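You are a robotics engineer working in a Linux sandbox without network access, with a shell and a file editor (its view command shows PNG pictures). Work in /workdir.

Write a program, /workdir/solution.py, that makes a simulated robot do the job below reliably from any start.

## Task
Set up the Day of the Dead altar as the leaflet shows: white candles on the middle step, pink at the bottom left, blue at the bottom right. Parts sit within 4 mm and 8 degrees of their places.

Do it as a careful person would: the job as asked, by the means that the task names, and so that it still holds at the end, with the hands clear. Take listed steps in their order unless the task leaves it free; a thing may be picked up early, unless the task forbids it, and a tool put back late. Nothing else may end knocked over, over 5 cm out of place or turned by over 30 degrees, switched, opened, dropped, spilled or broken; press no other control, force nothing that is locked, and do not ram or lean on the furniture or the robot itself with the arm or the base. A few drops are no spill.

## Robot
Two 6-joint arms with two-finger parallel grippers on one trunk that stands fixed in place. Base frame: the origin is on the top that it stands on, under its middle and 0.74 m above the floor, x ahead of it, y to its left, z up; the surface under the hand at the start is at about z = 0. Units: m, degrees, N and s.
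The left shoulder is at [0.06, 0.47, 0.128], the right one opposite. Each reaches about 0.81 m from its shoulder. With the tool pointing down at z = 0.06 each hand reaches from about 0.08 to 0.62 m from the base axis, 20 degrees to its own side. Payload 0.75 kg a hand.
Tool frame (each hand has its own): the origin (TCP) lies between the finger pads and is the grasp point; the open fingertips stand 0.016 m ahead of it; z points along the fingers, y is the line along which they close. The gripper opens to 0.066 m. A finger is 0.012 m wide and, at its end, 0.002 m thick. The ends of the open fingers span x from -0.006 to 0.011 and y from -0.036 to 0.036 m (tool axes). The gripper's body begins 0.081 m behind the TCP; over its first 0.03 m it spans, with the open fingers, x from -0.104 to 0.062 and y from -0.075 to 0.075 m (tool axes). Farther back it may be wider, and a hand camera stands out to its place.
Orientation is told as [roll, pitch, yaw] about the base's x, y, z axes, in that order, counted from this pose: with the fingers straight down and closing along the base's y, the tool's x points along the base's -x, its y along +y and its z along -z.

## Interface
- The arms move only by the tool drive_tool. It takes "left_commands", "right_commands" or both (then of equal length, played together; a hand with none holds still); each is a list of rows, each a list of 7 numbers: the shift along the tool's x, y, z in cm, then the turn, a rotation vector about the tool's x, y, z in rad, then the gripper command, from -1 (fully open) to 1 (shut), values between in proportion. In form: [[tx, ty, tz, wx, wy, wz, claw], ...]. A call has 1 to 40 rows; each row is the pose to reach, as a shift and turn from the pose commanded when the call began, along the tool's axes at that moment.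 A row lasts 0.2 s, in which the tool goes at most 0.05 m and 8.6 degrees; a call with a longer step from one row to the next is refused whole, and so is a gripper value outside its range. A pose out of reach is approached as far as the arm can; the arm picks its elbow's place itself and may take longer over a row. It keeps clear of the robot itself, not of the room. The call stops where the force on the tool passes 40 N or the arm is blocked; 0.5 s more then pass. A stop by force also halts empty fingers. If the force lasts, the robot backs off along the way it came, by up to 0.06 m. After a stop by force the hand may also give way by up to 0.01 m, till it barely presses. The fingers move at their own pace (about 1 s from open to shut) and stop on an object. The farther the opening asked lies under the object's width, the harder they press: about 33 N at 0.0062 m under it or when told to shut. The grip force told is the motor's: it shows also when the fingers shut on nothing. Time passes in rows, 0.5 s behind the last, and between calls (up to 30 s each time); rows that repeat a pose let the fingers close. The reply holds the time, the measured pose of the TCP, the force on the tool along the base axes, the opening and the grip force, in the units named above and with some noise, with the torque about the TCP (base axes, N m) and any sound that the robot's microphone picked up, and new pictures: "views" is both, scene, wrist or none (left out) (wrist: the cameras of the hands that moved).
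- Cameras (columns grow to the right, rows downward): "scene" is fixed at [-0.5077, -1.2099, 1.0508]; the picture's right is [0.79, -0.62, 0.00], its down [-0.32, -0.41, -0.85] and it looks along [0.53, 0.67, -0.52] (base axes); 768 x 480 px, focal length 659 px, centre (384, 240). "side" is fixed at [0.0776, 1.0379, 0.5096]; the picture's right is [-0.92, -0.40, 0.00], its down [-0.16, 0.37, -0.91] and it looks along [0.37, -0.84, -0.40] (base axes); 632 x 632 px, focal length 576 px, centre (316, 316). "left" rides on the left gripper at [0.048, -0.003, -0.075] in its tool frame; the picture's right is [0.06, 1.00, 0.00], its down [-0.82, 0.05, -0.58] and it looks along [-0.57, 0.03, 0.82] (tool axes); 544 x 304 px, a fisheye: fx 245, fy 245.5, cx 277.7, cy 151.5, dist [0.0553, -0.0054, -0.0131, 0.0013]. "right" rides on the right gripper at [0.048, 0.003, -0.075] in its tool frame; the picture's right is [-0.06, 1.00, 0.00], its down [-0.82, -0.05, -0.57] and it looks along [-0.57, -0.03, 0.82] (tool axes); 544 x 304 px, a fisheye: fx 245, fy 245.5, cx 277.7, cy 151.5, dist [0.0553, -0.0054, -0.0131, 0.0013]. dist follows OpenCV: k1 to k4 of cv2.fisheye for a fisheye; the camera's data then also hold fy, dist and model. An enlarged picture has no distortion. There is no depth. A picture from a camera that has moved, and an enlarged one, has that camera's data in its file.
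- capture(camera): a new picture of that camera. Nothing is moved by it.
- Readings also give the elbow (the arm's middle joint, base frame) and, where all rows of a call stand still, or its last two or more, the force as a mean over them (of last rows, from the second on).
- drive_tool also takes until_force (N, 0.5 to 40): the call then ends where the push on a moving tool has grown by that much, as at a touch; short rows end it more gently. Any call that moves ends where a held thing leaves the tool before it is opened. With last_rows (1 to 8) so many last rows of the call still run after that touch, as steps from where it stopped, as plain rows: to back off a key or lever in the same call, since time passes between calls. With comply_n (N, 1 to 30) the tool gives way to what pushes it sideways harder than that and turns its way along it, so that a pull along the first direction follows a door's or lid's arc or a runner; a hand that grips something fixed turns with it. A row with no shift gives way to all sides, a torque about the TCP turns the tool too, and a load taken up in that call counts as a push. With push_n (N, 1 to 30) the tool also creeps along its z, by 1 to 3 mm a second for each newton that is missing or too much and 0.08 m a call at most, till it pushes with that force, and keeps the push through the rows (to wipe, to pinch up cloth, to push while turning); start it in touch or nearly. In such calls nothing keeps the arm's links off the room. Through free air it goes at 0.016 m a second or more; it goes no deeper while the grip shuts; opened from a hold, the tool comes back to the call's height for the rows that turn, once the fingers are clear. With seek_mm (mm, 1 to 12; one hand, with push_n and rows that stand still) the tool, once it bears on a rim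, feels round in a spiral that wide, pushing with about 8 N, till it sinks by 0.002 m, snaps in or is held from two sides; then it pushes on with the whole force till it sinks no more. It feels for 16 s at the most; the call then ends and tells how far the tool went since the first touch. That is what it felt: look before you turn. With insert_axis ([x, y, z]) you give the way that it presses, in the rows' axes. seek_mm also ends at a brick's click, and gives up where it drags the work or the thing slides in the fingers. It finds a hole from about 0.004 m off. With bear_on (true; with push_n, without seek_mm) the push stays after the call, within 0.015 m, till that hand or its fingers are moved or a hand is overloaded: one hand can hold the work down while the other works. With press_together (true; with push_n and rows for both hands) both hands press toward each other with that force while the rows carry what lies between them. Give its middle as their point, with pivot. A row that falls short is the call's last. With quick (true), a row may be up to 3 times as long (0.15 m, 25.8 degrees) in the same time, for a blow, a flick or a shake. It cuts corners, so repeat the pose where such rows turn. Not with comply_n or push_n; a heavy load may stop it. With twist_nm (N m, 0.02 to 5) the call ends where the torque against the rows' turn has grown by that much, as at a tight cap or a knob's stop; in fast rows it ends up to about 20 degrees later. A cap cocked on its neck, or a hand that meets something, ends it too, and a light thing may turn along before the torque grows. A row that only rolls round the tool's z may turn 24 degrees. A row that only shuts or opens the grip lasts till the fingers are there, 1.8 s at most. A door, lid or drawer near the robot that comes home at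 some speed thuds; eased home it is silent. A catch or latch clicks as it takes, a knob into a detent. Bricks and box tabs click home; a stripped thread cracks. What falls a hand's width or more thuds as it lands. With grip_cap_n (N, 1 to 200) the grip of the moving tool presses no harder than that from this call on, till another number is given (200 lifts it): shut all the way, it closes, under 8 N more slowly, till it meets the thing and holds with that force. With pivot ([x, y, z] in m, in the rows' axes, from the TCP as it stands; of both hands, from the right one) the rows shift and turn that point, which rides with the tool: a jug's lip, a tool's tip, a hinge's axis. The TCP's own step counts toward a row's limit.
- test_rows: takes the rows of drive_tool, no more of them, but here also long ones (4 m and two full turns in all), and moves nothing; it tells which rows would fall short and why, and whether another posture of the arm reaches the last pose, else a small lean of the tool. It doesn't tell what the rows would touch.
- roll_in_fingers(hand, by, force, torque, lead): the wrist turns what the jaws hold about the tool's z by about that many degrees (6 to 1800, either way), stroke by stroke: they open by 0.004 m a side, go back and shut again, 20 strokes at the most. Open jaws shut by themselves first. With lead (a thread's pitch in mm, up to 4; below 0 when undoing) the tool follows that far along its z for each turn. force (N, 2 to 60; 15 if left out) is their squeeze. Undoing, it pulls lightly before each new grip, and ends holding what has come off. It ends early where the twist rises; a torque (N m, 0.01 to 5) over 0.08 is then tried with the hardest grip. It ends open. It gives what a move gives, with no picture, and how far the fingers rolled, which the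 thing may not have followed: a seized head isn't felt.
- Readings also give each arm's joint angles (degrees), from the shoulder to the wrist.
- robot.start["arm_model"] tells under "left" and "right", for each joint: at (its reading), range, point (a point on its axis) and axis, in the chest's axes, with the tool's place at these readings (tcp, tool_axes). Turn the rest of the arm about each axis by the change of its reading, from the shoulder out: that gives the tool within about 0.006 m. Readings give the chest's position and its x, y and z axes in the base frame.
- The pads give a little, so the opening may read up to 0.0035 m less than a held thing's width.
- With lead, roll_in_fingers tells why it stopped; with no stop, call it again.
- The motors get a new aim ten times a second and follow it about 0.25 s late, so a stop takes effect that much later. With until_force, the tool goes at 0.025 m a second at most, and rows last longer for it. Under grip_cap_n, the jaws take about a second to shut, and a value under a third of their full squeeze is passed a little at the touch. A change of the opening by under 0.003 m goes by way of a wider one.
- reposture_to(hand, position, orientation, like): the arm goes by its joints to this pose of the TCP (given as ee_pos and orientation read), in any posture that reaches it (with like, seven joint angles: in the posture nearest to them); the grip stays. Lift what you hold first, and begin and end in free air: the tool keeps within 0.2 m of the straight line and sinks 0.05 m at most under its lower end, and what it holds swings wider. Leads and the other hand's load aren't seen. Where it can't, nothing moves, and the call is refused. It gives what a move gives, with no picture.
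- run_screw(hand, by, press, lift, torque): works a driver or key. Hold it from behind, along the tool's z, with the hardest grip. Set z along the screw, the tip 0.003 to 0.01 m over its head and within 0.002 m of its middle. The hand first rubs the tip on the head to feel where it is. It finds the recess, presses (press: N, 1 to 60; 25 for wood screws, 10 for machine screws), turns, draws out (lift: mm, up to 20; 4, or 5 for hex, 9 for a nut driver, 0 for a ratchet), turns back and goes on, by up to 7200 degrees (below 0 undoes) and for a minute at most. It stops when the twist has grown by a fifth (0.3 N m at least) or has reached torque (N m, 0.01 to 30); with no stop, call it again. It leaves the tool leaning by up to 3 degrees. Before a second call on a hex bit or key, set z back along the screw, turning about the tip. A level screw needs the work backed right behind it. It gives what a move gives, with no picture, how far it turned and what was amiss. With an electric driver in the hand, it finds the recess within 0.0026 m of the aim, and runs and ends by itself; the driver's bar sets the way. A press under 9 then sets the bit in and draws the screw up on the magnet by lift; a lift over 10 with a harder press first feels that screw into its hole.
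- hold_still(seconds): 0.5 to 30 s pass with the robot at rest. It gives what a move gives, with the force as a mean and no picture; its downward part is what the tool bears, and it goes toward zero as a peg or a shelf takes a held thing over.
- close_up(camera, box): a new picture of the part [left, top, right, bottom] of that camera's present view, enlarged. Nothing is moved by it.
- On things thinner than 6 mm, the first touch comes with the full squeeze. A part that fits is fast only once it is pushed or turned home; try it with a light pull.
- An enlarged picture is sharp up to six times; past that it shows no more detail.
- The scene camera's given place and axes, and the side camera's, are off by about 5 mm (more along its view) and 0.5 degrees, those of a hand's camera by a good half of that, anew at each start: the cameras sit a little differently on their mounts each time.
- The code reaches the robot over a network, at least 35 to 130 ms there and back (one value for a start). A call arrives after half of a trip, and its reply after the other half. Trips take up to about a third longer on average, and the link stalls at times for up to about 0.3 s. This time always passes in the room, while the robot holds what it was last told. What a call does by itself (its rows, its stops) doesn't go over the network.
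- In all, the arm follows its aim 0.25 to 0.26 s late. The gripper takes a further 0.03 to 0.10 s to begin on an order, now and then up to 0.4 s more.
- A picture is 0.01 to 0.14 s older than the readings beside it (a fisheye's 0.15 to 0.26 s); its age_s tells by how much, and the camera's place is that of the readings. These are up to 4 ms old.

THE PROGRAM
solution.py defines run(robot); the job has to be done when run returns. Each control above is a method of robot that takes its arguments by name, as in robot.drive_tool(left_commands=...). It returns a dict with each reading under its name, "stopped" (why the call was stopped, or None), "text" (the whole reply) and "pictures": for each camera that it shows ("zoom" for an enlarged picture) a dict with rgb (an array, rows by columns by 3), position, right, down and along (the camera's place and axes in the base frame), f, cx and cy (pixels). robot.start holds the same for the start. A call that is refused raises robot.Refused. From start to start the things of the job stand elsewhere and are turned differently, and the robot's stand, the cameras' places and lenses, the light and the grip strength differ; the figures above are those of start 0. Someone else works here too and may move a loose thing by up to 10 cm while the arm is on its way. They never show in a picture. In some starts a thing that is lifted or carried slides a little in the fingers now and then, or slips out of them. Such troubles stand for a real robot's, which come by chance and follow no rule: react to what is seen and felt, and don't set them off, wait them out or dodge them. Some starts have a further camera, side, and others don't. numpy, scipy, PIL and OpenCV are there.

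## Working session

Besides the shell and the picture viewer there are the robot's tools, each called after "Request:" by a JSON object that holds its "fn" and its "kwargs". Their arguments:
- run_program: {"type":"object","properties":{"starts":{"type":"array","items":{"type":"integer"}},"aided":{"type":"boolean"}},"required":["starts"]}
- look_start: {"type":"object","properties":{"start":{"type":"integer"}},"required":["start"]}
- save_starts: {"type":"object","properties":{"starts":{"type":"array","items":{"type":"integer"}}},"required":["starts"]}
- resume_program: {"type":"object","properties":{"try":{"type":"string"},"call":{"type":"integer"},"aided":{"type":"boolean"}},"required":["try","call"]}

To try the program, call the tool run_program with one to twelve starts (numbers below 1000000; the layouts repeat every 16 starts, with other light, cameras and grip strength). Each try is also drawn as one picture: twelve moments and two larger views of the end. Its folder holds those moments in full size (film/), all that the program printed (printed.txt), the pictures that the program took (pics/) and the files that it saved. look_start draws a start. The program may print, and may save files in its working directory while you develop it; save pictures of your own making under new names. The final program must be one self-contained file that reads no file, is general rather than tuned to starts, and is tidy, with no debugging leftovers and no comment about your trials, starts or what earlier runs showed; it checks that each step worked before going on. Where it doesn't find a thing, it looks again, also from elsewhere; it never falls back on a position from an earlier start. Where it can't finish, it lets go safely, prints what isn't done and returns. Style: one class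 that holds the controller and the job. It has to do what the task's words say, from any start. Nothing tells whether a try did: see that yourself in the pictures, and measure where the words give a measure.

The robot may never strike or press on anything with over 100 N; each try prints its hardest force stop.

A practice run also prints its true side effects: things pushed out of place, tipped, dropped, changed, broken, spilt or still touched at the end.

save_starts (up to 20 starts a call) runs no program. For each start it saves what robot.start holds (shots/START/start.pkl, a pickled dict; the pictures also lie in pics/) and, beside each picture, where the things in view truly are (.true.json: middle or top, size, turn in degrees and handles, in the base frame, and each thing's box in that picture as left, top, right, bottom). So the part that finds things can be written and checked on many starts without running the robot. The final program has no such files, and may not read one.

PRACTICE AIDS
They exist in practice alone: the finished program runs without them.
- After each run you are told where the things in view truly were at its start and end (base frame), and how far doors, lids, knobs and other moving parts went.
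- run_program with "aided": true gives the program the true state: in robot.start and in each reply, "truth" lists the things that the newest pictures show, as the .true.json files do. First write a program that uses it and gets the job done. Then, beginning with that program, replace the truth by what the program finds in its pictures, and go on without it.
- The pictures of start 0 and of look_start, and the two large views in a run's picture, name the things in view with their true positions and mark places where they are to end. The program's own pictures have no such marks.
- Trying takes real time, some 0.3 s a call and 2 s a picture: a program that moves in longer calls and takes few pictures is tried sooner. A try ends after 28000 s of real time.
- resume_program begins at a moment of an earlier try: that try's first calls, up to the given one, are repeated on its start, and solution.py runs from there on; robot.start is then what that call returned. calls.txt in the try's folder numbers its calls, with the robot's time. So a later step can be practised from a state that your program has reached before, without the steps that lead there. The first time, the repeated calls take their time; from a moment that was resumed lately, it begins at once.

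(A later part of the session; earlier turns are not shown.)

```bash
cd /workdir/dev; cat src/p1_geometry.py
```

```text
"""Sets up the Day of the Dead altar with two arms. Lengths are in millimetres."""
from contextlib import suppress
from functools import cache
from types import SimpleNamespace as Record

import cv2
import numpy as np
from numpy.linalg import inv, norm
from scipy.optimize import least_squares
from scipy.spatial import ConvexHull, cKDTree
from scipy.spatial.distance import cdist
from scipy.spatial.transform import Rotation

# ------------------------------------------------------------------ poses

DEG = np.pi / 180
DOWN = np.diag([-1., 1, -1, 1])
UP = np.array([0., 0, 1])


def shift(x=0., y=0., z=0.):
    """Translations as 4 x 4 matrices."""
    offset = np.stack(np.broadcast_arrays(x, y, z), -1)
    pose = np.tile(np.eye(4), offset.shape[:-1] + (1, 1))
    pose[..., :3, 3] = offset
    return pose


def turn(axis, angle):
    """Rotations about the axis "x", "y" or "z" as 4 x 4 matrices."""
    i, j = {"x": (1, 2), "y": (2, 0), "z": (0, 1)}[axis]
    pose = np.tile(np.eye(4), np.shape(angle) + (1, 1))
    pose[..., i, i] = pose[..., j, j] = np.cos(angle)
    pose[..., j, i] = np.sin(angle)
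    pose[..., i, j] = -pose[..., j, i]
    return pose


def twist(step):
    """Poses from shifts and rotation vectors."""
    pose = shift(*step.T[:3])
    pose[..., :3, :3] = Rotation.from_rotvec(step[..., 3:]).as_matrix()
    return pose


def untwist(pose):
    """Shifts and rotation vectors from poses."""
    return np.hstack([pose[..., :3, 3], Rotation.from_matrix(pose[..., :3, :3]).as_rotvec()])


def apply(pose, points):
    """Points carried by a pose, or by each of many poses."""
    offset = pose[..., None, :3, 3] if np.ndim(points) > 1 else pose[..., :3, 3]
    return points @ np.swapaxes(pose[..., :3, :3], -1, -2) + offset


def unit(vectors):
    return vectors / (norm(vectors, axis=-1, keepdims=True) + 1e-12)


def dot(a, b):
    return np.einsum("...i,...i", a, b)


def combos(*axes):
    """Every combination of the given values, as one flat array per axis."""
    return [values.ravel() for values in np.meshgrid(*axes, indexing="ij")]


def around(count):
    return np.arange(count) * 2 * np.pi / count


def eased(count):
    """Steps from nothing to one that begin and end gently."""
    speeds = np.minimum(np.arange(1, count + 1), np.arange(count, 0, -1)).clip(max=4)
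    return speeds.cumsum() / speeds.sum()


# ------------------------------------------------------------------ shapes

def solid(points, colour, hollow=False):
    """A convex piece with its face planes, samples of its edges and points on its skin."""
    points = np.asarray(points, float)
    hull = ConvexHull(points)
    normals, corners = hull.equations[:, :3], points[hull.simplices]
    centre = (points.min(0) + points.max(0)) / 2
    radius = norm(points - centre, axis=1).max()
    face, slot = np.nonzero((hull.neighbors > np.arange(len(normals))[:, None])
                            & (dot(normals[:, None], normals[hull.neighbors]) < .99999))
    start, end = corners[face, (slot + 1) % 3], corners[face, (slot + 2) % 3]
    counts = np.ceil(norm(end - start, axis=1) / np.clip(radius / 25, 2.5, 8)).astype(int)
    edges = np.stack([start, (end - start) / counts[:, None], normals[face],
                      normals[hull.neighbors[face, slot]]], 1).repeat(counts, 0)
    edges[:, 0] += edges[:, 1] * np.concatenate([np.arange(n) + .5 for n in counts])[:, None]
    area = norm(np.cross(corners[:, 1] - corners[:, 0], corners[:, 2] - corners[:, 0]), axis=1) / 2
    area *= ~(hollow & (normals[:, 2] > .999))
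    random = np.random.default_rng(0)
    drawn = random.choice(len(area), int(area.sum() / np.clip(radius / 8, 5, 25)), p=area / area.sum())
    skin = np.einsum("ij,ijk->ik", random.dirichlet([1, 1, 1], len(drawn)), corners[drawn])
    return Record(planes=np.unique(hull.equations.round(5), axis=0), corners=points[hull.vertices],
                  edges=edges, skin=skin, centre=centre, radius=radius, colour=colour, volume=hull.volume)


def shape(*pieces, marks=(), rough=.25):
    """A rigid shape made of convex pieces; the real surface strays from them by about rough."""
    corners = np.vstack([piece.corners for piece in pieces])
    centre = (corners.min(0) + corners.max(0)) / 2
    return Record(pieces=pieces, corners=corners, rough=rough,
                  centre=centre, radius=norm(corners - centre, axis=1).max(),
                  centres=np.array([piece.centre for piece in pieces]),
                  radii=np.array([piece.radius for piece in pieces]),
                  edges=np.vstack([piece.edges for piece in (*pieces, *marks)]),
                  colours=np.concatenate([[piece.colour] * len(piece.edges) for piece in (*pieces, *marks)]),
                  skin=np.vstack([piece.skin for piece in pieces]))


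def mark(corners, colour):
    """The rim of a hollow in a level face, as edges that show from anywhere above it."""
    steps = (np.roll(corners, -1, 0) - corners).repeat(2, 0) / 2
    points = corners.repeat(2, 0) + steps * np.resize([.6, 1.4], len(steps))[:, None]
    outward = np.cross(unit(steps), UP) / 4
    return Record(edges=np.stack([points, steps, outward + UP, outward - UP], 1), colour=colour)


def box(xs, ys, zs):
    return np.stack(combos(xs, ys, zs), 1)


def lathe(*profile, sides=36):
    """The corners of a body turned about z from (radius, height) pairs."""
    grow = 1 + (np.pi / sides) ** 2 / 4
    return apply(turn("z", around(sides)), np.array([(r * grow, 0, z) for r, z in profile])).reshape(-1, 3)


def ball(centre, radius):
    slopes = np.linspace(-75, 75, 6) * DEG
    return lathe(*zip(radius * np.cos(slopes), radius * np.sin(slopes)), sides=12) + centre


def hoop(radius, half_width, half_height, angles):
    """The corners of each stretch of a tube that is bent about z."""
    section = np.c_[radius + half_width * np.cos(around(12)), np.zeros(12), half_height * np.sin(around(12))]
    sections = apply(turn("z", angles), section)
    return [np.vstack(pair) for pair in zip(sections, sections[1:])]


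def beads(start, end, count):
    """A row of spheres, each as x, y, z and radius."""
    return np.linspace(start, end, count)


TABLE, WHITE, BEIGE, BLACK, CLAY, STRAW, WOOD, ORANGE, GREEN, OLIVE, PINK, BLUE, PURPLE, WAX, HOLE = range(15)

STEPS = ((0, 100, 30), (100, 190, 62), (190, 275, 94))  # front, back and height of each step
SEATS = {  # the hollows in the altar: x, y and z of the one on the left or in the middle, and its radius
    "arch": (260, 120, 94, 5.6), "vase": (222, 70, 94, 20.3), "middle": (145, 95, 62, 22.5),
    "ring": (145, 0, 62, 33.5), "bottom": (50, 135, 30, 22.5), "plate": (50, 0, 30, 28.4)}
SLOT = np.array([230, 0, 94])
RIMS = [mark(lathe((radius, z), sides=int(radius / 3) + 8) + (x, side, 0), HOLE if name == "arch" else BEIGE)
        for name, (x, y, z, radius) in SEATS.items() for side in {y, -y}]
RIMS.append(mark(SLOT + np.array([(1, 1, 0), (-1, 1, 0), (-1, -1, 0), (1, -1, 0)]) * (6.3, 8.3, 0), HOLE))
BOW = shift(z=96) @ turn("z", 90 * DEG) @ turn("x", 90 * DEG)
SHEET = turn("y", 30 * DEG)
SHAPES = {
    "altar": shape(*[solid(box((front, back), (-170, 170), (0, top)), WHITE) for front, back, top in STEPS], marks=RIMS),
    "block": shape(solid(box((-60, 60), (-100, 100), (0, 34)), WOOD)),
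    "rack": shape(solid(box((-25, 25), (-135, 135), (0, 41)), WOOD)),
    "leaflet": shape(solid(apply(SHEET, box((0, 3), (-210, 210), (8, 304))), WHITE)),
    "arch": shape(*[solid(lathe((5.5, 0), (5.5, 96), sides=16) + (0, y, 0), STRAW) for y in (-120, 120)],
                  *[solid(apply(BOW, stretch), STRAW) for stretch in hoop(120, 5.5, 5.5, np.linspace(0, np.pi, 13))],
                  *[solid(ball(0, 13) * (.7, 1, 1) + apply(BOW @ turn("z", angle * DEG), [120, 0, 0]),
                          ORANGE if angle % 2 else PURPLE)
                    for angle in (15, 30, 45, 60, 120, 135, 150, 165)]),
    "cross": shape(solid(box((-6, 6), (-8, 8), (0, 155)), GREEN), solid(box((-6, 6), (-40, 40), (111, 127)), GREEN)),
    "vase": shape(solid(lathe((18, 0), (20.4, 9), (22.2, 24.5), (19, 38), (12, 47)), CLAY),
                  solid(lathe((12, 47), (15, 58)), CLAY)),
    "marigold": shape(solid(lathe((3, 0), (4.5, 2), (4.5, 73), sides=16), GREEN),
                      solid(lathe((4.5, 73), (8, 81), sides=16), GREEN),
                      solid(lathe((11, 81), (20, 88), (20, 98), (14, 104), (7, 108), sides=16), ORANGE)),
    "ring": shape(*[solid(stretch + (0, 0, 8.3), STRAW)
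                    for stretch in hoop(26.5, 5.4, 7.2, np.linspace(0, 2 * np.pi, 21))], rough=.7),
    "bowl": shape(solid(lathe((12, 0), (16, 2), (32.5, 16), (37.6, 30), (39, 42)), STRAW, hollow=True)),
    "candlestick": shape(solid(lathe((21, 0), (21, 4), (9, 12)), BLACK), solid(lathe((9, 12), (9, 18)), BLACK),
                         solid(lathe((9, 18), (14.3, 22), (15.2, 44.4)), BLACK)),
    **{name: shape(solid(lathe((8.9, 0), (8.9, 85), (3, 92), sides=24), colour))
       for name, colour in (("white candle", WAX), ("pink candle", PINK), ("blue candle", BLUE))},
    "plate": shape(solid(lathe((27, 0), (27, 5)), CLAY), solid(lathe((29, 5), (44, 22)), CLAY, hollow=True)),
    "tamal": shape(solid(np.vstack([ball(centre, 6) for centre in box((-11, 11), (-19, 19), (6, 18))]), OLIVE), rough=.5),
}
ROUND = ("vase", "marigold", "ring", "bowl", "candlestick", "white candle", "pink candle", "blue candle", "plate")
SLENDER = ("arch", "cross", "marigold")  # these do not stand on the table by themselves
HOLES = {"arch": ("rack", [(0, 0)]), "cross": ("block", [(40, 0)]),
         "candle": ("block", [(-35, y) for y in (-75, -25, 25, 75)])}

LEAFLET = (  # each step's part, the earlier step that it rests on, its place there, and how deep it goes in
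    ("arch", None, (260, 0, 58), 36), ("cross", None, (230, 0, 58), 36),
    ("vase", None, (222, 70, 91), 3), ("vase", None, (222, -70, 91), 3),
    ("marigold", 2, (0, 0, 12), 46), ("marigold", 3, (0, 0, 12), 46),
    ("ring", None, (145, 0, 59), 3), ("bowl", 6, (0, 0, 8), 5),
    ("candlestick", None, (145, 95, 59), 3), ("candlestick", None, (145, -95, 59), 3),
    ("candlestick", None, (50, 135, 27), 3), ("candlestick", None, (50, -135, 27), 3),
    ("white candle", 8, (0, 0, 22), 22), ("white candle", 9, (0, 0, 22), 22),
    ("pink candle", 10, (0, 0, 22), 22), ("blue candle", 11, (0, 0, 22), 22),
    ("plate", None, (50, 0, 27), 3), ("tamal", 16, (0, 0, 10), 3))
STOCK = {"rack": 1, "arch": 1, "block": 1, "leaflet": 1, "cross": 1, "pink candle": 1, "blue candle": 1, "white candle": 2,
         "plate": 1, "bowl": 1, "vase": 2, "ring": 1, "marigold": 2, "tamal": 1, "candlestick": 4}
GRASPS = {  # the point between the pads, the jaws' yaw and slants there, the width, the depth of the bite, a handicap
    "arch": [((0, 0, 216), 90, range(-75, 76, 15), 11, 13, 0), ((0, 0, 216), 0, [90], 11, 4, 25)],
    "cross": [((0, 0, z), 90, [0], 12, 11, handicap) for z, handicap in ((142, 0), (119, 0), (85, 1))]
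    + [((0, 0, z), 0, [0], 16, 10, 1) for z in (143, 85)],
    "vase": [((0, 0, 25), 0, [0], 44, 8, 0), ((0, 0, 50), 0, [0], 29, 8, 2)],
    "marigold": [((0, 0, z), 0, [0], 9, 8, (66 - z) / 5) for z in (66, 58, 50, 42)],
    "ring": [((0, 26.5, 9), 0, (-30, -15, 0, 15, 30), 12, 5, 0)],
    "bowl": [((0, 37, 36), 0, [-7], 6, 7, 0)],
    "candlestick": [((0, 0, 33), 0, [0], 30, 8, 0)],
    "candle": [((0, 0, z), 0, [0], 18, 9, 0) for z in (72, 58, 44)],
    "plate": [((0, 38.5, 17.5), 0, (-49, -40), 4, 6, 0), ((0, 0, 1), 0, [0], 54, 4, 20)],
    "tamal": [((0, 0, z), yaw, slants, width, 6, handicap + 3 * (z - 14))
              for yaw, width, handicap in ((90, 34, 0), (0, 50, 3), (30, 56, 12), (-30, 56, 12), (60, 46, 12), (-60, 46, 12))
              for z, slants in ((14, [0]), (16, (-15, -10, 10, 15)))]}


def family(kind):
    return kind.split()[-1]


def symmetries(kind):
    return turn("z", around(24 if kind in ROUND else 2))


@cache
def rests(kind):
    """The poses in which a kind of thing can rest over the origin, the usual one first."""
    form = SHAPES[kind]
    poses = turn("y", around(360)) @ shift(*-form.centre)
    heights = -apply(poses, form.corners)[..., 2].min(1)
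    dips = np.flatnonzero(np.all([heights <= np.roll(heights, step) for step in range(-12, 13)], 0))
    first, last = (1, 170) if family(kind) in SLENDER else (0, 170) if kind in ("ring", "tamal") else (0, 180)
    dips = dips[(dips >= first) & (dips <= last)]
    return shift(z=heights[dips]) @ poses[dips]


# ------------------------------------------------------------------ the arms

UPPER_ARM, FOREARM, HAND = np.hypot(300, 60), 300, 199.7
BEND = np.arctan2(60, 300)
JOINT_LOW = np.array([-120, -75, 22, -150, 14, -163]) * DEG
JOINT_HIGH = np.array([120, 68, 165, 150, 121, 163]) * DEG
FRICTION = np.array([.12, .75, .38, .14, .17, .14]) * DEG  # by how much each joint trails its command
OPEN = 66
PADS = np.array([2.7, 0, 8])  # where the fingers hold a thing, in the tool's frame

FINGER_BEADS = np.vstack([beads((3, 1.5, 14.5, 1.5), (2, 4, 4, 3.5), 4), beads((2, 5.5, -1, 4), (0, 15, -35, 9), 5),
                          beads((-1, 1.5, 14.5, 1.5), (-16, 12, -48, 8), 8),
                          beads((7, 1.5, 14.5, 1.5), (22, 12, -48, 8), 8), [(0, 15, -62, 17)]])
LINK_BEADS = (  # spheres that fill the upper arm, the forearm and the hand
    [beads((0, 0, 130, 42), (0, 0, 290, 42), 4)],
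    [beads((0, 0, 0, 50), (0, 0, 200, 36), 6), beads((0, 0, 235, 38), (0, 0, 300, 42), 3)],
    [beads((0, -60, -90, 19), (0, 60, -90, 19), 8), beads((-22, -25, -88, 17), (-22, 25, -88, 17), 3),
     beads((22, -25, -88, 17), (22, 25, -88, 17), 3), beads((35, 0, -95, 18), (52, 0, -83, 15), 2),
     beads((-92, 0, -115, 29), (-12, 0, -115, 29), 5), beads((0, 0, -145, 38), (0, 0, -190, 42), 2)])
LINKS = [shape(*[solid(np.vstack([ball(bead[:3], bead[3]) for bead in row[[0, -1]]]), BLACK) for row in rows])
         for rows in LINK_BEADS]
FINGER = np.vstack([box((-2, 8), (0, 2), [16]), box((-7, 12), (1.3, 9), [0]), box((-18, 19), (4, 23), [-30]),
                    box((-24, 30), (5, 26), [-48]), box((-18, 20), (7, 26), [-73])])
FINGERS = {side: shape(solid(FINGER * (1, side, 1), BLACK)) for side in (1, -1)}
PEDESTAL = shape(solid(lathe((105, -128), (105, -112), sides=12), BLACK),
                 solid(lathe((75, -112), (72, -45), (55, 30), sides=12), BLACK),
                 solid(box((-200, -60), (-50, 50), (-128, -50)), BLACK))
KEEP_OUT = (0, 0, -75, 119)  # a sphere under the shoulder that the robot does not let its hand enter
MAST = shape(solid(lathe((45, 0), (45, 50), (25, 80), sides=12), BLACK),
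             solid(np.vstack([ball((-10, 0, 80), 26), ball((-170, 0, 580), 32)]), BLACK),
             solid(ball((-135, 0, 670), 85), BLACK))


def hand_beads(opening):
    fingers = FINGER_BEADS + (0, opening / 2, 0, 0)
    return np.vstack([*LINK_BEADS[2], fingers, fingers * (1, -1, 1, 1)])


def frames(joints):
    """Poses of the upper arm, the forearm and the tool, seen from the shoulder."""
    waist, shoulder, elbow, roll, wrist, spin = np.moveaxis(joints, -1, 0)
    upper = turn("z", waist) @ turn("y", shoulder)
    fore = upper @ shift(60, 0, 300) @ turn("y", elbow)
    return upper, fore, fore @ shift(z=FOREARM) @ turn("z", roll) @ turn("y", wrist) @ turn("z", spin) @ shift(z=HAND)


def forward(joints):
    return frames(joints)[2]


def inverse(tool):
    """Joint angles for tool poses seen from the shoulder; beyond reach the elbow comes out straight."""
    x, y, z = np.moveaxis(tool[..., :3, 3] - HAND * tool[..., :3, 2], -1, 0)
    bend = np.arccos(np.clip((x * x + y * y + z * z - UPPER_ARM ** 2 - FOREARM ** 2) / (2 * UPPER_ARM * FOREARM), -1, 1))
    lean = np.arctan2(np.hypot(x, y), z) - np.arctan2(FOREARM * np.sin(bend), UPPER_ARM + FOREARM * np.cos(bend))
    waist = np.arctan2(y, x)
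    wrist = turn("y", -lean - bend) @ turn("z", -waist) @ tool
    return np.stack([waist, lean - BEND, bend + BEND, np.arctan2(wrist[..., 1, 2], wrist[..., 0, 2]),
                     np.arccos(np.clip(wrist[..., 2, 2], -1, 1)), np.arctan2(wrist[..., 2, 1], -wrist[..., 2, 0])], -1)


def sag(joints):
    """How far the arm's weight pulls each joint beyond its command."""
    upper, fore = np.sin(joints[..., 1] + BEND), np.sin(joints[..., 1] + joints[..., 2])
    angles = np.zeros_like(joints)
    angles[..., 1], angles[..., 2] = .7 * upper + .55 * fore, .6 * fore
    return angles * DEG
```

```bash
cd /workdir/dev; cat src/p2_vision.py
```

```text
# ------------------------------------------------------------------ pictures

GAZE = 13 * DEG  # angle between the fingers and the middle of a hand camera's free view
WIDE, NEAR = (.18, 0, .84, .5), (.28, 0, .74, .5)  # parts of a hand camera's picture
TONES = np.array([[1 / 3, 1, 0], [1 / 3, -1, 1], [1 / 3, 0, -1]])  # log colour to lightness, redness and yellowness
PALETTE = (  # colour, its mean tones beside the altar's white, and their spreads
    (TABLE, -.68, -.41, -.02, .14, .06, .04), (TABLE, -1.15, -.36, 0, .35, .07, .05),
    (WHITE, -.03, 0, 0, .15, .04, .04), (WAX, -.45, .03, .06, .25, .04, .05), (BEIGE, -.25, .03, .12, .15, .04, .03),
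    (HOLE, -1.6, -.14, 0, .25, .1, .05), (HOLE, -1.5, 0, 0, .45, .07, .05), (BLACK, -.6, -.03, -.12, .3, .05, .06),
    (WOOD, -.45, .12, .22, .15, .04, .04), (WOOD, -.76, .12, .25, .27, .04, .04),
    (STRAW, -.55, .11, .4, .25, .06, .06), (STRAW, -.98, .2, .46, .3, .06, .08), (CLAY, -1.05, .53, .29, .3, .08, .09),
    (ORANGE, -.76, .34, 1.05, .3, .12, .2), (ORANGE, -1.4, .54, .83, .35, .1, .17),
    (GREEN, -1.1, -.56, .42, .25, .11, .08), (OLIVE, -.98, -.11, .36, .3, .07, .09),
    (PINK, -.7, .74, -.36, .22, .12, .08), (BLUE, -.83, -.45, -.42, .22, .12, .08), (PURPLE, -.82, .31, -.66, .3, .1, .12))
LEVELS = np.arange(-3.2, .4, .045)


def colour_table():
    """For every quantised log colour, the chance that it shows each colour of the palette."""
    tones = (box(LEVELS, LEVELS, LEVELS) @ TONES).astype("f4")
    table = np.zeros((HOLE + 1, len(tones)), "f4")
    for colour, *numbers in PALETTE:
        error = (tones - np.float32(numbers[:3])) / np.float32(numbers[3:])
        table[colour] += (1 + dot(error, error) / 8) ** -5.5 / np.prod(numbers[3:])
    table /= table.sum(0) + 1
    white, grey = table[WHITE].copy(), table[WAX] + table[BLACK]  # shaded white, wax and a shine on black all look grey
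    table[WHITE], table[WAX], table[BLACK] = white + grey, grey + white / 2, table[HOLE] + .6 * grey
    return table


SHARES = colour_table()


def thing(kind, pose, form=None):
    return Record(kind=kind, pose=pose, shape=form or SHAPES[kind])


def middle(item):
    return apply(item.pose, item.shape.centre)


def project(view, points):
    """Pixel places and depths of points."""
    local = apply(inv(view.pose), points)
    return local[..., :2] / np.maximum(local[..., 2:], 1) * view.focal + view.centre, local[..., 2]


def rays(view, pixels):
    return unit(np.c_[(pixels - view.centre) / view.focal, np.ones(len(pixels))]) @ view.pose[:3, :3].T


def floor_spots(view, directions):
    """Where a view's rays meet the plane of the table top."""
    return view.pose[:3, 3] + directions * view.pose[2, 3] / np.maximum(-directions[:, 2:], .01)


def framed(view, pixels, border=0):
    return ((pixels >= border) & (pixels <= np.subtract(view.rgb.shape[1::-1], border + 1))).all(-1)


def sample(image, pixels):
    return cv2.remap(image, np.clip(pixels, -9, 9999).astype("f4"), None, cv2.INTER_LINEAR,
                     borderMode=cv2.BORDER_REPLICATE)


def lattice(view, step):
    height, width = view.rgb.shape[:2]
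    return np.stack(np.meshgrid(np.arange(0, width, step), np.arange(0, height, step)), -1) + (step - 1) / 2


def log_colour(rgb):
    return np.log(rgb + np.float32(10))


def share(view, rgb, colour):
    """The chance that pixel values of a view show a colour."""
    level = np.clip((log_colour(rgb) - view.white - LEVELS[0]) / (LEVELS[1] - LEVELS[0]) + .5, 0, len(LEVELS) - 1)
    return SHARES[colour, level.astype(int) @ len(LEVELS) ** np.array([2, 1, 0])]


def cast(things, eye, directions):
    """Distance along each ray to the first thing that it meets, and that thing's colour."""
    depth, colour = np.full(len(directions), np.inf), np.full(len(directions), TABLE)
    for item in things:
        origin, local = apply(inv(item.pose), eye), directions @ item.pose[:3, :3]
        offsets = item.shape.centres - origin
        close = dot(offsets, offsets) - np.maximum(local @ offsets.T, 0) ** 2 < item.shape.radii ** 2
        for index in np.flatnonzero(close.any(0)):
            piece, rows = item.shape.pieces[index], np.flatnonzero(close[:, index])
            rate = local[rows] @ piece.planes[:, :3].T + 1e-12
            reach = -(piece.planes[:, :3] @ origin + piece.planes[:, 3]) / rate
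            enter = np.where(rate < 0, reach, -np.inf).max(1)
            hit = (enter > 0) & (enter < np.minimum(np.where(rate > 0, reach, np.inf).min(1), depth[rows]))
            depth[rows[hit]], colour[rows[hit]] = enter[hit], piece.colour
    return depth, colour


def ground(things, places):
    """The height of the highest of things over places on the table."""
    eye = UP * 1e6
    directions = unit(np.insert(places.reshape(-1, 2), 2, 0, 1) - eye)
    return np.maximum(eye[2] + cast(things, eye, directions)[0] * directions[:, 2], 0).reshape(places.shape[:-1])


def depth_map(view, things):
    """A coarse map of the distances to things, with zeros where the robot shows."""
    pixels = lattice(view, 8)
    directions, maps = rays(view, pixels.reshape(-1, 2)), []
    for key, group in [("robot", view.robot)] + [(item.pose.tobytes(), [item]) for item in things]:
        if key not in view.depths:
            depth = np.minimum(cast(group, view.pose[:3, 3], directions)[0], 9999).reshape(pixels.shape[:2]).astype("f4")
            view.depths[key] = cv2.erode(depth * (depth > 9000), None) if key == "robot" else depth
        maps.append(view.depths[key])
    return np.min(maps, 0)


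def contour(view, item, others, limit):
    """A thing's contour where others neither hide it nor match its colour: points, directions along and out, colours."""
    eye, edges = apply(inv(item.pose), view.pose[:3, 3]), item.shape.edges
    sight = eye - edges[:, 0]
    chosen = np.flatnonzero(dot(edges[:, 2], sight) * dot(edges[:, 3], sight) < 0)
    chosen = chosen[::len(chosen) // limit + 1]
    edges, colours, sight = edges[chosen], item.shape.colours[chosen], sight[chosen]
    outward, distance = unit(np.cross(edges[:, 1], sight)), norm(sight, axis=1)
    gap = np.maximum(2.5 * distance / view.focal, 1)
    outward *= (np.sign(dot(outward, edges[:, 2] + edges[:, 3])) * gap)[:, None]
    inner, outer = [unit(side * outward - sight) @ item.pose[:3, :3].T for side in (-1, 1)]
    depth, beside = cast([item, *others, *view.robot], view.pose[:3, 3], outer)
    free = (beside != colours) & (depth > distance - 3 * gap)
    free[free] = cast([*others, *view.robot], view.pose[:3, 3], inner[free])[0] > distance[free] - .5
    return edges[free, 0], unit(edges[free, 1]), unit(outward[free]), colours[free]


def outline(view, item, others):
    """The part of a thing's contour that a view shows: its own points, pixels, outward normals and colours."""
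    points, along, outward, colours = contour(view, item, others, 700)
    pixels, depth = project(view, apply(item.pose, np.stack([points, points + along / 9, points + outward])))
    normals = unit((pixels[1] - pixels[0])[:, ::-1] * (1, -1))
    normals *= np.sign(dot(normals, pixels[2] - pixels[0]))[:, None]
    shown = framed(view, pixels[0], 4) & (depth[0] > 15)
    return points[shown], pixels[0, shown], normals[shown], colours[shown]


def search(views, item, poses, blur, others=()):
    """The one of many poses near a thing's own at which its contour best follows the views' blurred colours."""
    scores = np.zeros(len(poses))
    for view in views:
        points, _, outward, colours = contour(view, item, others, 160)
        width = blur * view.focal / norm(middle(item) - view.pose[:3, 3])
        for colour in set(colours):
            image = cv2.GaussianBlur(share(view, view.rgb, colour), (0, 0), width * .7)
            inner, outer = [project(view, apply(poses, (points + side * blur * unit(outward))[colours == colour]))[0]
                            for side in (-1, 1)]
            scores += ((sample(image, inner) - sample(image, outer)) * framed(view, outer)).sum(1)
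    return poses[scores.argmax()]


def scatter(item, reach, step, yaws):
    """Poses of a thing shifted over the table and turned about its middle."""
    x, y, yaw = combos(*[np.arange(-reach, reach + 1, step)] * 2, np.array(yaws) * DEG)
    pivot = shift(*middle(item))
    return shift(x, y) @ pivot @ turn("z", yaw) @ inv(pivot) @ item.pose


def jiggle(item, spread, pivot):
    """Random poses of a thing, by about spread (shifts and degrees in pivot's frame) from its own."""
    steps = np.random.default_rng(0).normal(size=(1500, 6)) * spread * np.repeat([1, DEG], 3)
    return pivot @ twist(steps * np.linspace(0, 1.3, len(steps))[:, None]) @ inv(pivot) @ item.pose


def match(view, item, others, reach):
    """Seeks the picture's edges within reach of a thing's outline. Each one found is a plane through the camera."""
    points, pixels, normals, colours = outline(view, item, others)
    if len(points) < 8:
        return None
    grain = np.median(project(view, apply(item.pose, points))[1]) / view.focal
    stride = max(.5, reach / grain / 40)
    steps = np.arange(-8 - int(max(reach / grain, 2) / stride), 1) * stride
    steps = np.r_[steps, -steps[-2::-1]]
    spots, aside = pixels[:, None] + normals[:, None] * steps[:, None], normals[:, None, ::-1] * (1, -1)
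    rgb = np.mean([sample(view.rgb, spots + aside * side) for side in (-1, 0, 1)], 0)
    own = share(view, rgb, colours[:, None])
    own = (own[:, :-3] + own[:, 3:]) / 2
    slope = norm(rgb[:, 8:-4] + rgb[:, 7:-5] - rgb[:, 5:-7] - rgb[:, 4:-8], axis=2)
    before, peak, after = slope[:, :-2], slope[:, 1:-1], slope[:, 2:]
    score = ((peak >= before) & (peak > after)) * peak / (peak + 25) * (own[:, :-11] - .8 * own[:, 11:])
    rows, best = np.arange(len(points)), (score * np.exp(-(steps[7:-7] / steps[-1]) ** 2)).argmax(1)
    before, peak, after = before[rows, best], peak[rows, best], after[rows, best]
    offset = steps[7:-7][best] + stride / 2 * (before - after) / np.minimum(before - 2 * peak + after, -1e-6)
    found = score[rows, best] > .1
    edge, aside = (pixels + normals * offset[:, None])[found], aside[found, 0]
    planes = unit(np.cross(rays(view, edge + aside), rays(view, edge)))
    return Record(points=points[found], planes=planes, levels=planes @ view.pose[:3, 3], sought=len(points),
                  noise=np.hypot(.4 * grain, np.where(np.isin(colours[found], (ORANGE, PURPLE)), 1.1, item.shape.rough)),
                  weight=np.full(found.sum(), 1 / (3 + len(points) / 60)))


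def fit(views, item, others, spread, reaches=(6, 3, 1.5), pivot=None):
    """Moves a thing onto its outline in the views, by about spread (shifts and degrees in pivot's frame) at the most.

    Returns the share of the outline that the pictures bear out, and the covariance of the move.
    """
    stiffness = np.diag((np.multiply(spread, (1, 1, 1, DEG, DEG, DEG))) ** -2)
    pivot = shift(*item.pose[:3, 3]) if pivot is None else pivot
    start, step = inv(pivot) @ item.pose, np.zeros(6)
    for reach in reaches:
        matches = [found for found in (match(view, item, others, reach) for view in views) if found]
        if sum(found.sought for found in matches) < 20:
            return np.nan, inv(stiffness)
        points, planes, levels, noise, weight = [np.concatenate([getattr(found, name) for found in matches])
                                                 for name in ("points", "planes", "levels", "noise", "weight")]
        planes, levels = planes @ pivot[:3, :3], levels - planes @ pivot[:3, 3]
        for scale in np.linspace(reach / 2, reach / 5, 5):
            placed = apply(twist(step) @ start, points)
            error = dot(placed, planes) - levels
            rates = np.c_[planes, np.cross(placed - step[:3], planes)]
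            weighted = rates.T * weight / noise ** 2 / (1 + error ** 2 / (scale ** 2 + noise ** 2)) ** 2
            information = weighted @ rates + stiffness * (1 + scale ** 2)
            step -= np.linalg.solve(information, weighted @ error + stiffness @ step * (1 + scale ** 2))
        item.pose = pivot @ twist(step) @ start
    return (np.abs(error) < .5 + 2 * noise).sum() / sum(found.sought for found in matches), inv(information)


def locate(views, item, others, spread, pivot, far=True):
    """Fits a thing where it is supposed to be, and in doubt also from farther off. Returns how well it fits."""
    start, tried = item.pose, []
    for stretch in (1, 2.5, 4, 8)[:4 if far else 2]:
        item.pose = start
        for size in (stretch, stretch / 3) if stretch > 3 else ():
            item.pose = search(views, item, jiggle(item, np.multiply(spread, size), pivot), 1 + size / 3, others)
        quality = fit(views, item, others, np.multiply(spread, min(stretch, 2.5)), (8, 3, 1.5, 1)[stretch != 2.5:], pivot)[0]
        tried.append((np.nan_to_num(quality) - .04 * np.log2(stretch), quality, item.pose))
        if not tried[-1][0] < .8 or np.isnan(tried[0][1]):
            break
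    _, quality, item.pose = max(tried, key=lambda entry: entry[0])
    item.info = np.array([entry[1] for entry in tried])  #D
    return quality


def presence(views, item, others):
    """The share of a thing's body at which the views show its colour; not a number if it is out of sight."""
    points, hits = apply(item.pose, item.shape.skin[::len(item.shape.skin) // 150 + 1]), []
    for view in views:
        (pixels, ahead), eye = project(view, points), view.pose[:3, 3]
        depth, colours = cast([item], eye, unit(points - eye))
        shown = framed(view, pixels, 9) & (ahead > 15) & (depth < cast([*others, *view.robot], eye, unit(points - eye))[0])
        hits += list(share(view, sample(view.rgb, pixels[None])[0], colours)[shown] > .35)
    return np.mean(hits) if len(hits) > len(points) / 2 else np.nan


def credit(views, item, others, quality):
    """How far the views bear a thing out: the quality of its fit, less something if its colour is lacking."""
    return quality - 1.5 * np.fmax(.5 - presence(views, item, others), 0)


def votes(views, things, points, colour):
    """How much the views that can see a grid of points show a colour there."""
    tally, total = np.zeros(points.shape[:2], "f4"), .1
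    for view in views:
        pixels, ahead = project(view, points)
        offsets = points - view.pose[:3, 3]
        distance = np.sqrt(dot(offsets, offsets))
        nearest = cv2.remap(depth_map(view, things), np.float32((pixels - 3.5) / 8), None, cv2.INTER_NEAREST)
        seen = (ahead > 15) & (nearest > distance - 3)
        weight = seen * np.minimum(view.focal / distance, 1)
        tally[seen] += weight[seen] * share(view, sample(view.rgb, pixels)[seen], colour)
        total += weight
    return np.float32(tally / total)


def sweep(views, form, rest, things, places, heights, yaws):
    """How well a shape that rests on a grid of places explains the views' colours, and at which yaw."""
    step = places[0, 1, 0] - places[0, 0, 0]
    corners = apply(rest, form.corners)
    half = int((norm(corners[:, :2], axis=1).max() + 15) / step)
    cells = np.stack(np.meshgrid(*[np.arange(-half, half + 1) * step] * 2), -1)
    cuts = {}
    for level in corners[:, 2].max() * np.array([.1, .8] if rest[2, 2] > .99 else [.3, .6]):
        local = apply(inv(rest), np.dstack([cells, np.full(cells.shape[:2], level)]))
        for piece in form.pieces:
            inside = (local @ piece.planes[:, :3].T + piece.planes[:, 3]).max(2) < step / 2 - 1.5
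            if inside.any():
                cuts[level, piece.colour] = cuts.get((level, piece.colour), False) | inside
    away = cv2.distanceTransform(np.uint8(~np.any(list(cuts.values()), 0)), cv2.DIST_L2, 3) * step
    band = (away > 4) & (away < 10 + step)
    scores, total = np.zeros((len(yaws),) + heights.shape, "f4"), 0
    for (level, colour), inside in cuts.items():
        tally, weight = votes(views, things, np.dstack([places, heights + level]), colour), np.sqrt(inside.sum())
        kernel, total = weight * (inside / inside.sum() - band / band.sum()), total + weight
        for score, yaw in zip(scores, yaws):
            turned = cv2.warpAffine(kernel, cv2.getRotationMatrix2D((half, half), -yaw / DEG, 1), kernel.shape)
            score += cv2.filter2D(tally, -1, turned, borderType=cv2.BORDER_REPLICATE)
    return scores.max(0) / total, yaws[scores.argmax(0)]


def area(low, high, step):
    """A grid of places on the table."""
    return np.stack(np.meshgrid(np.arange(low[0], high[0], step), np.arange(low[1], high[1], step)), -1).astype(float)
```

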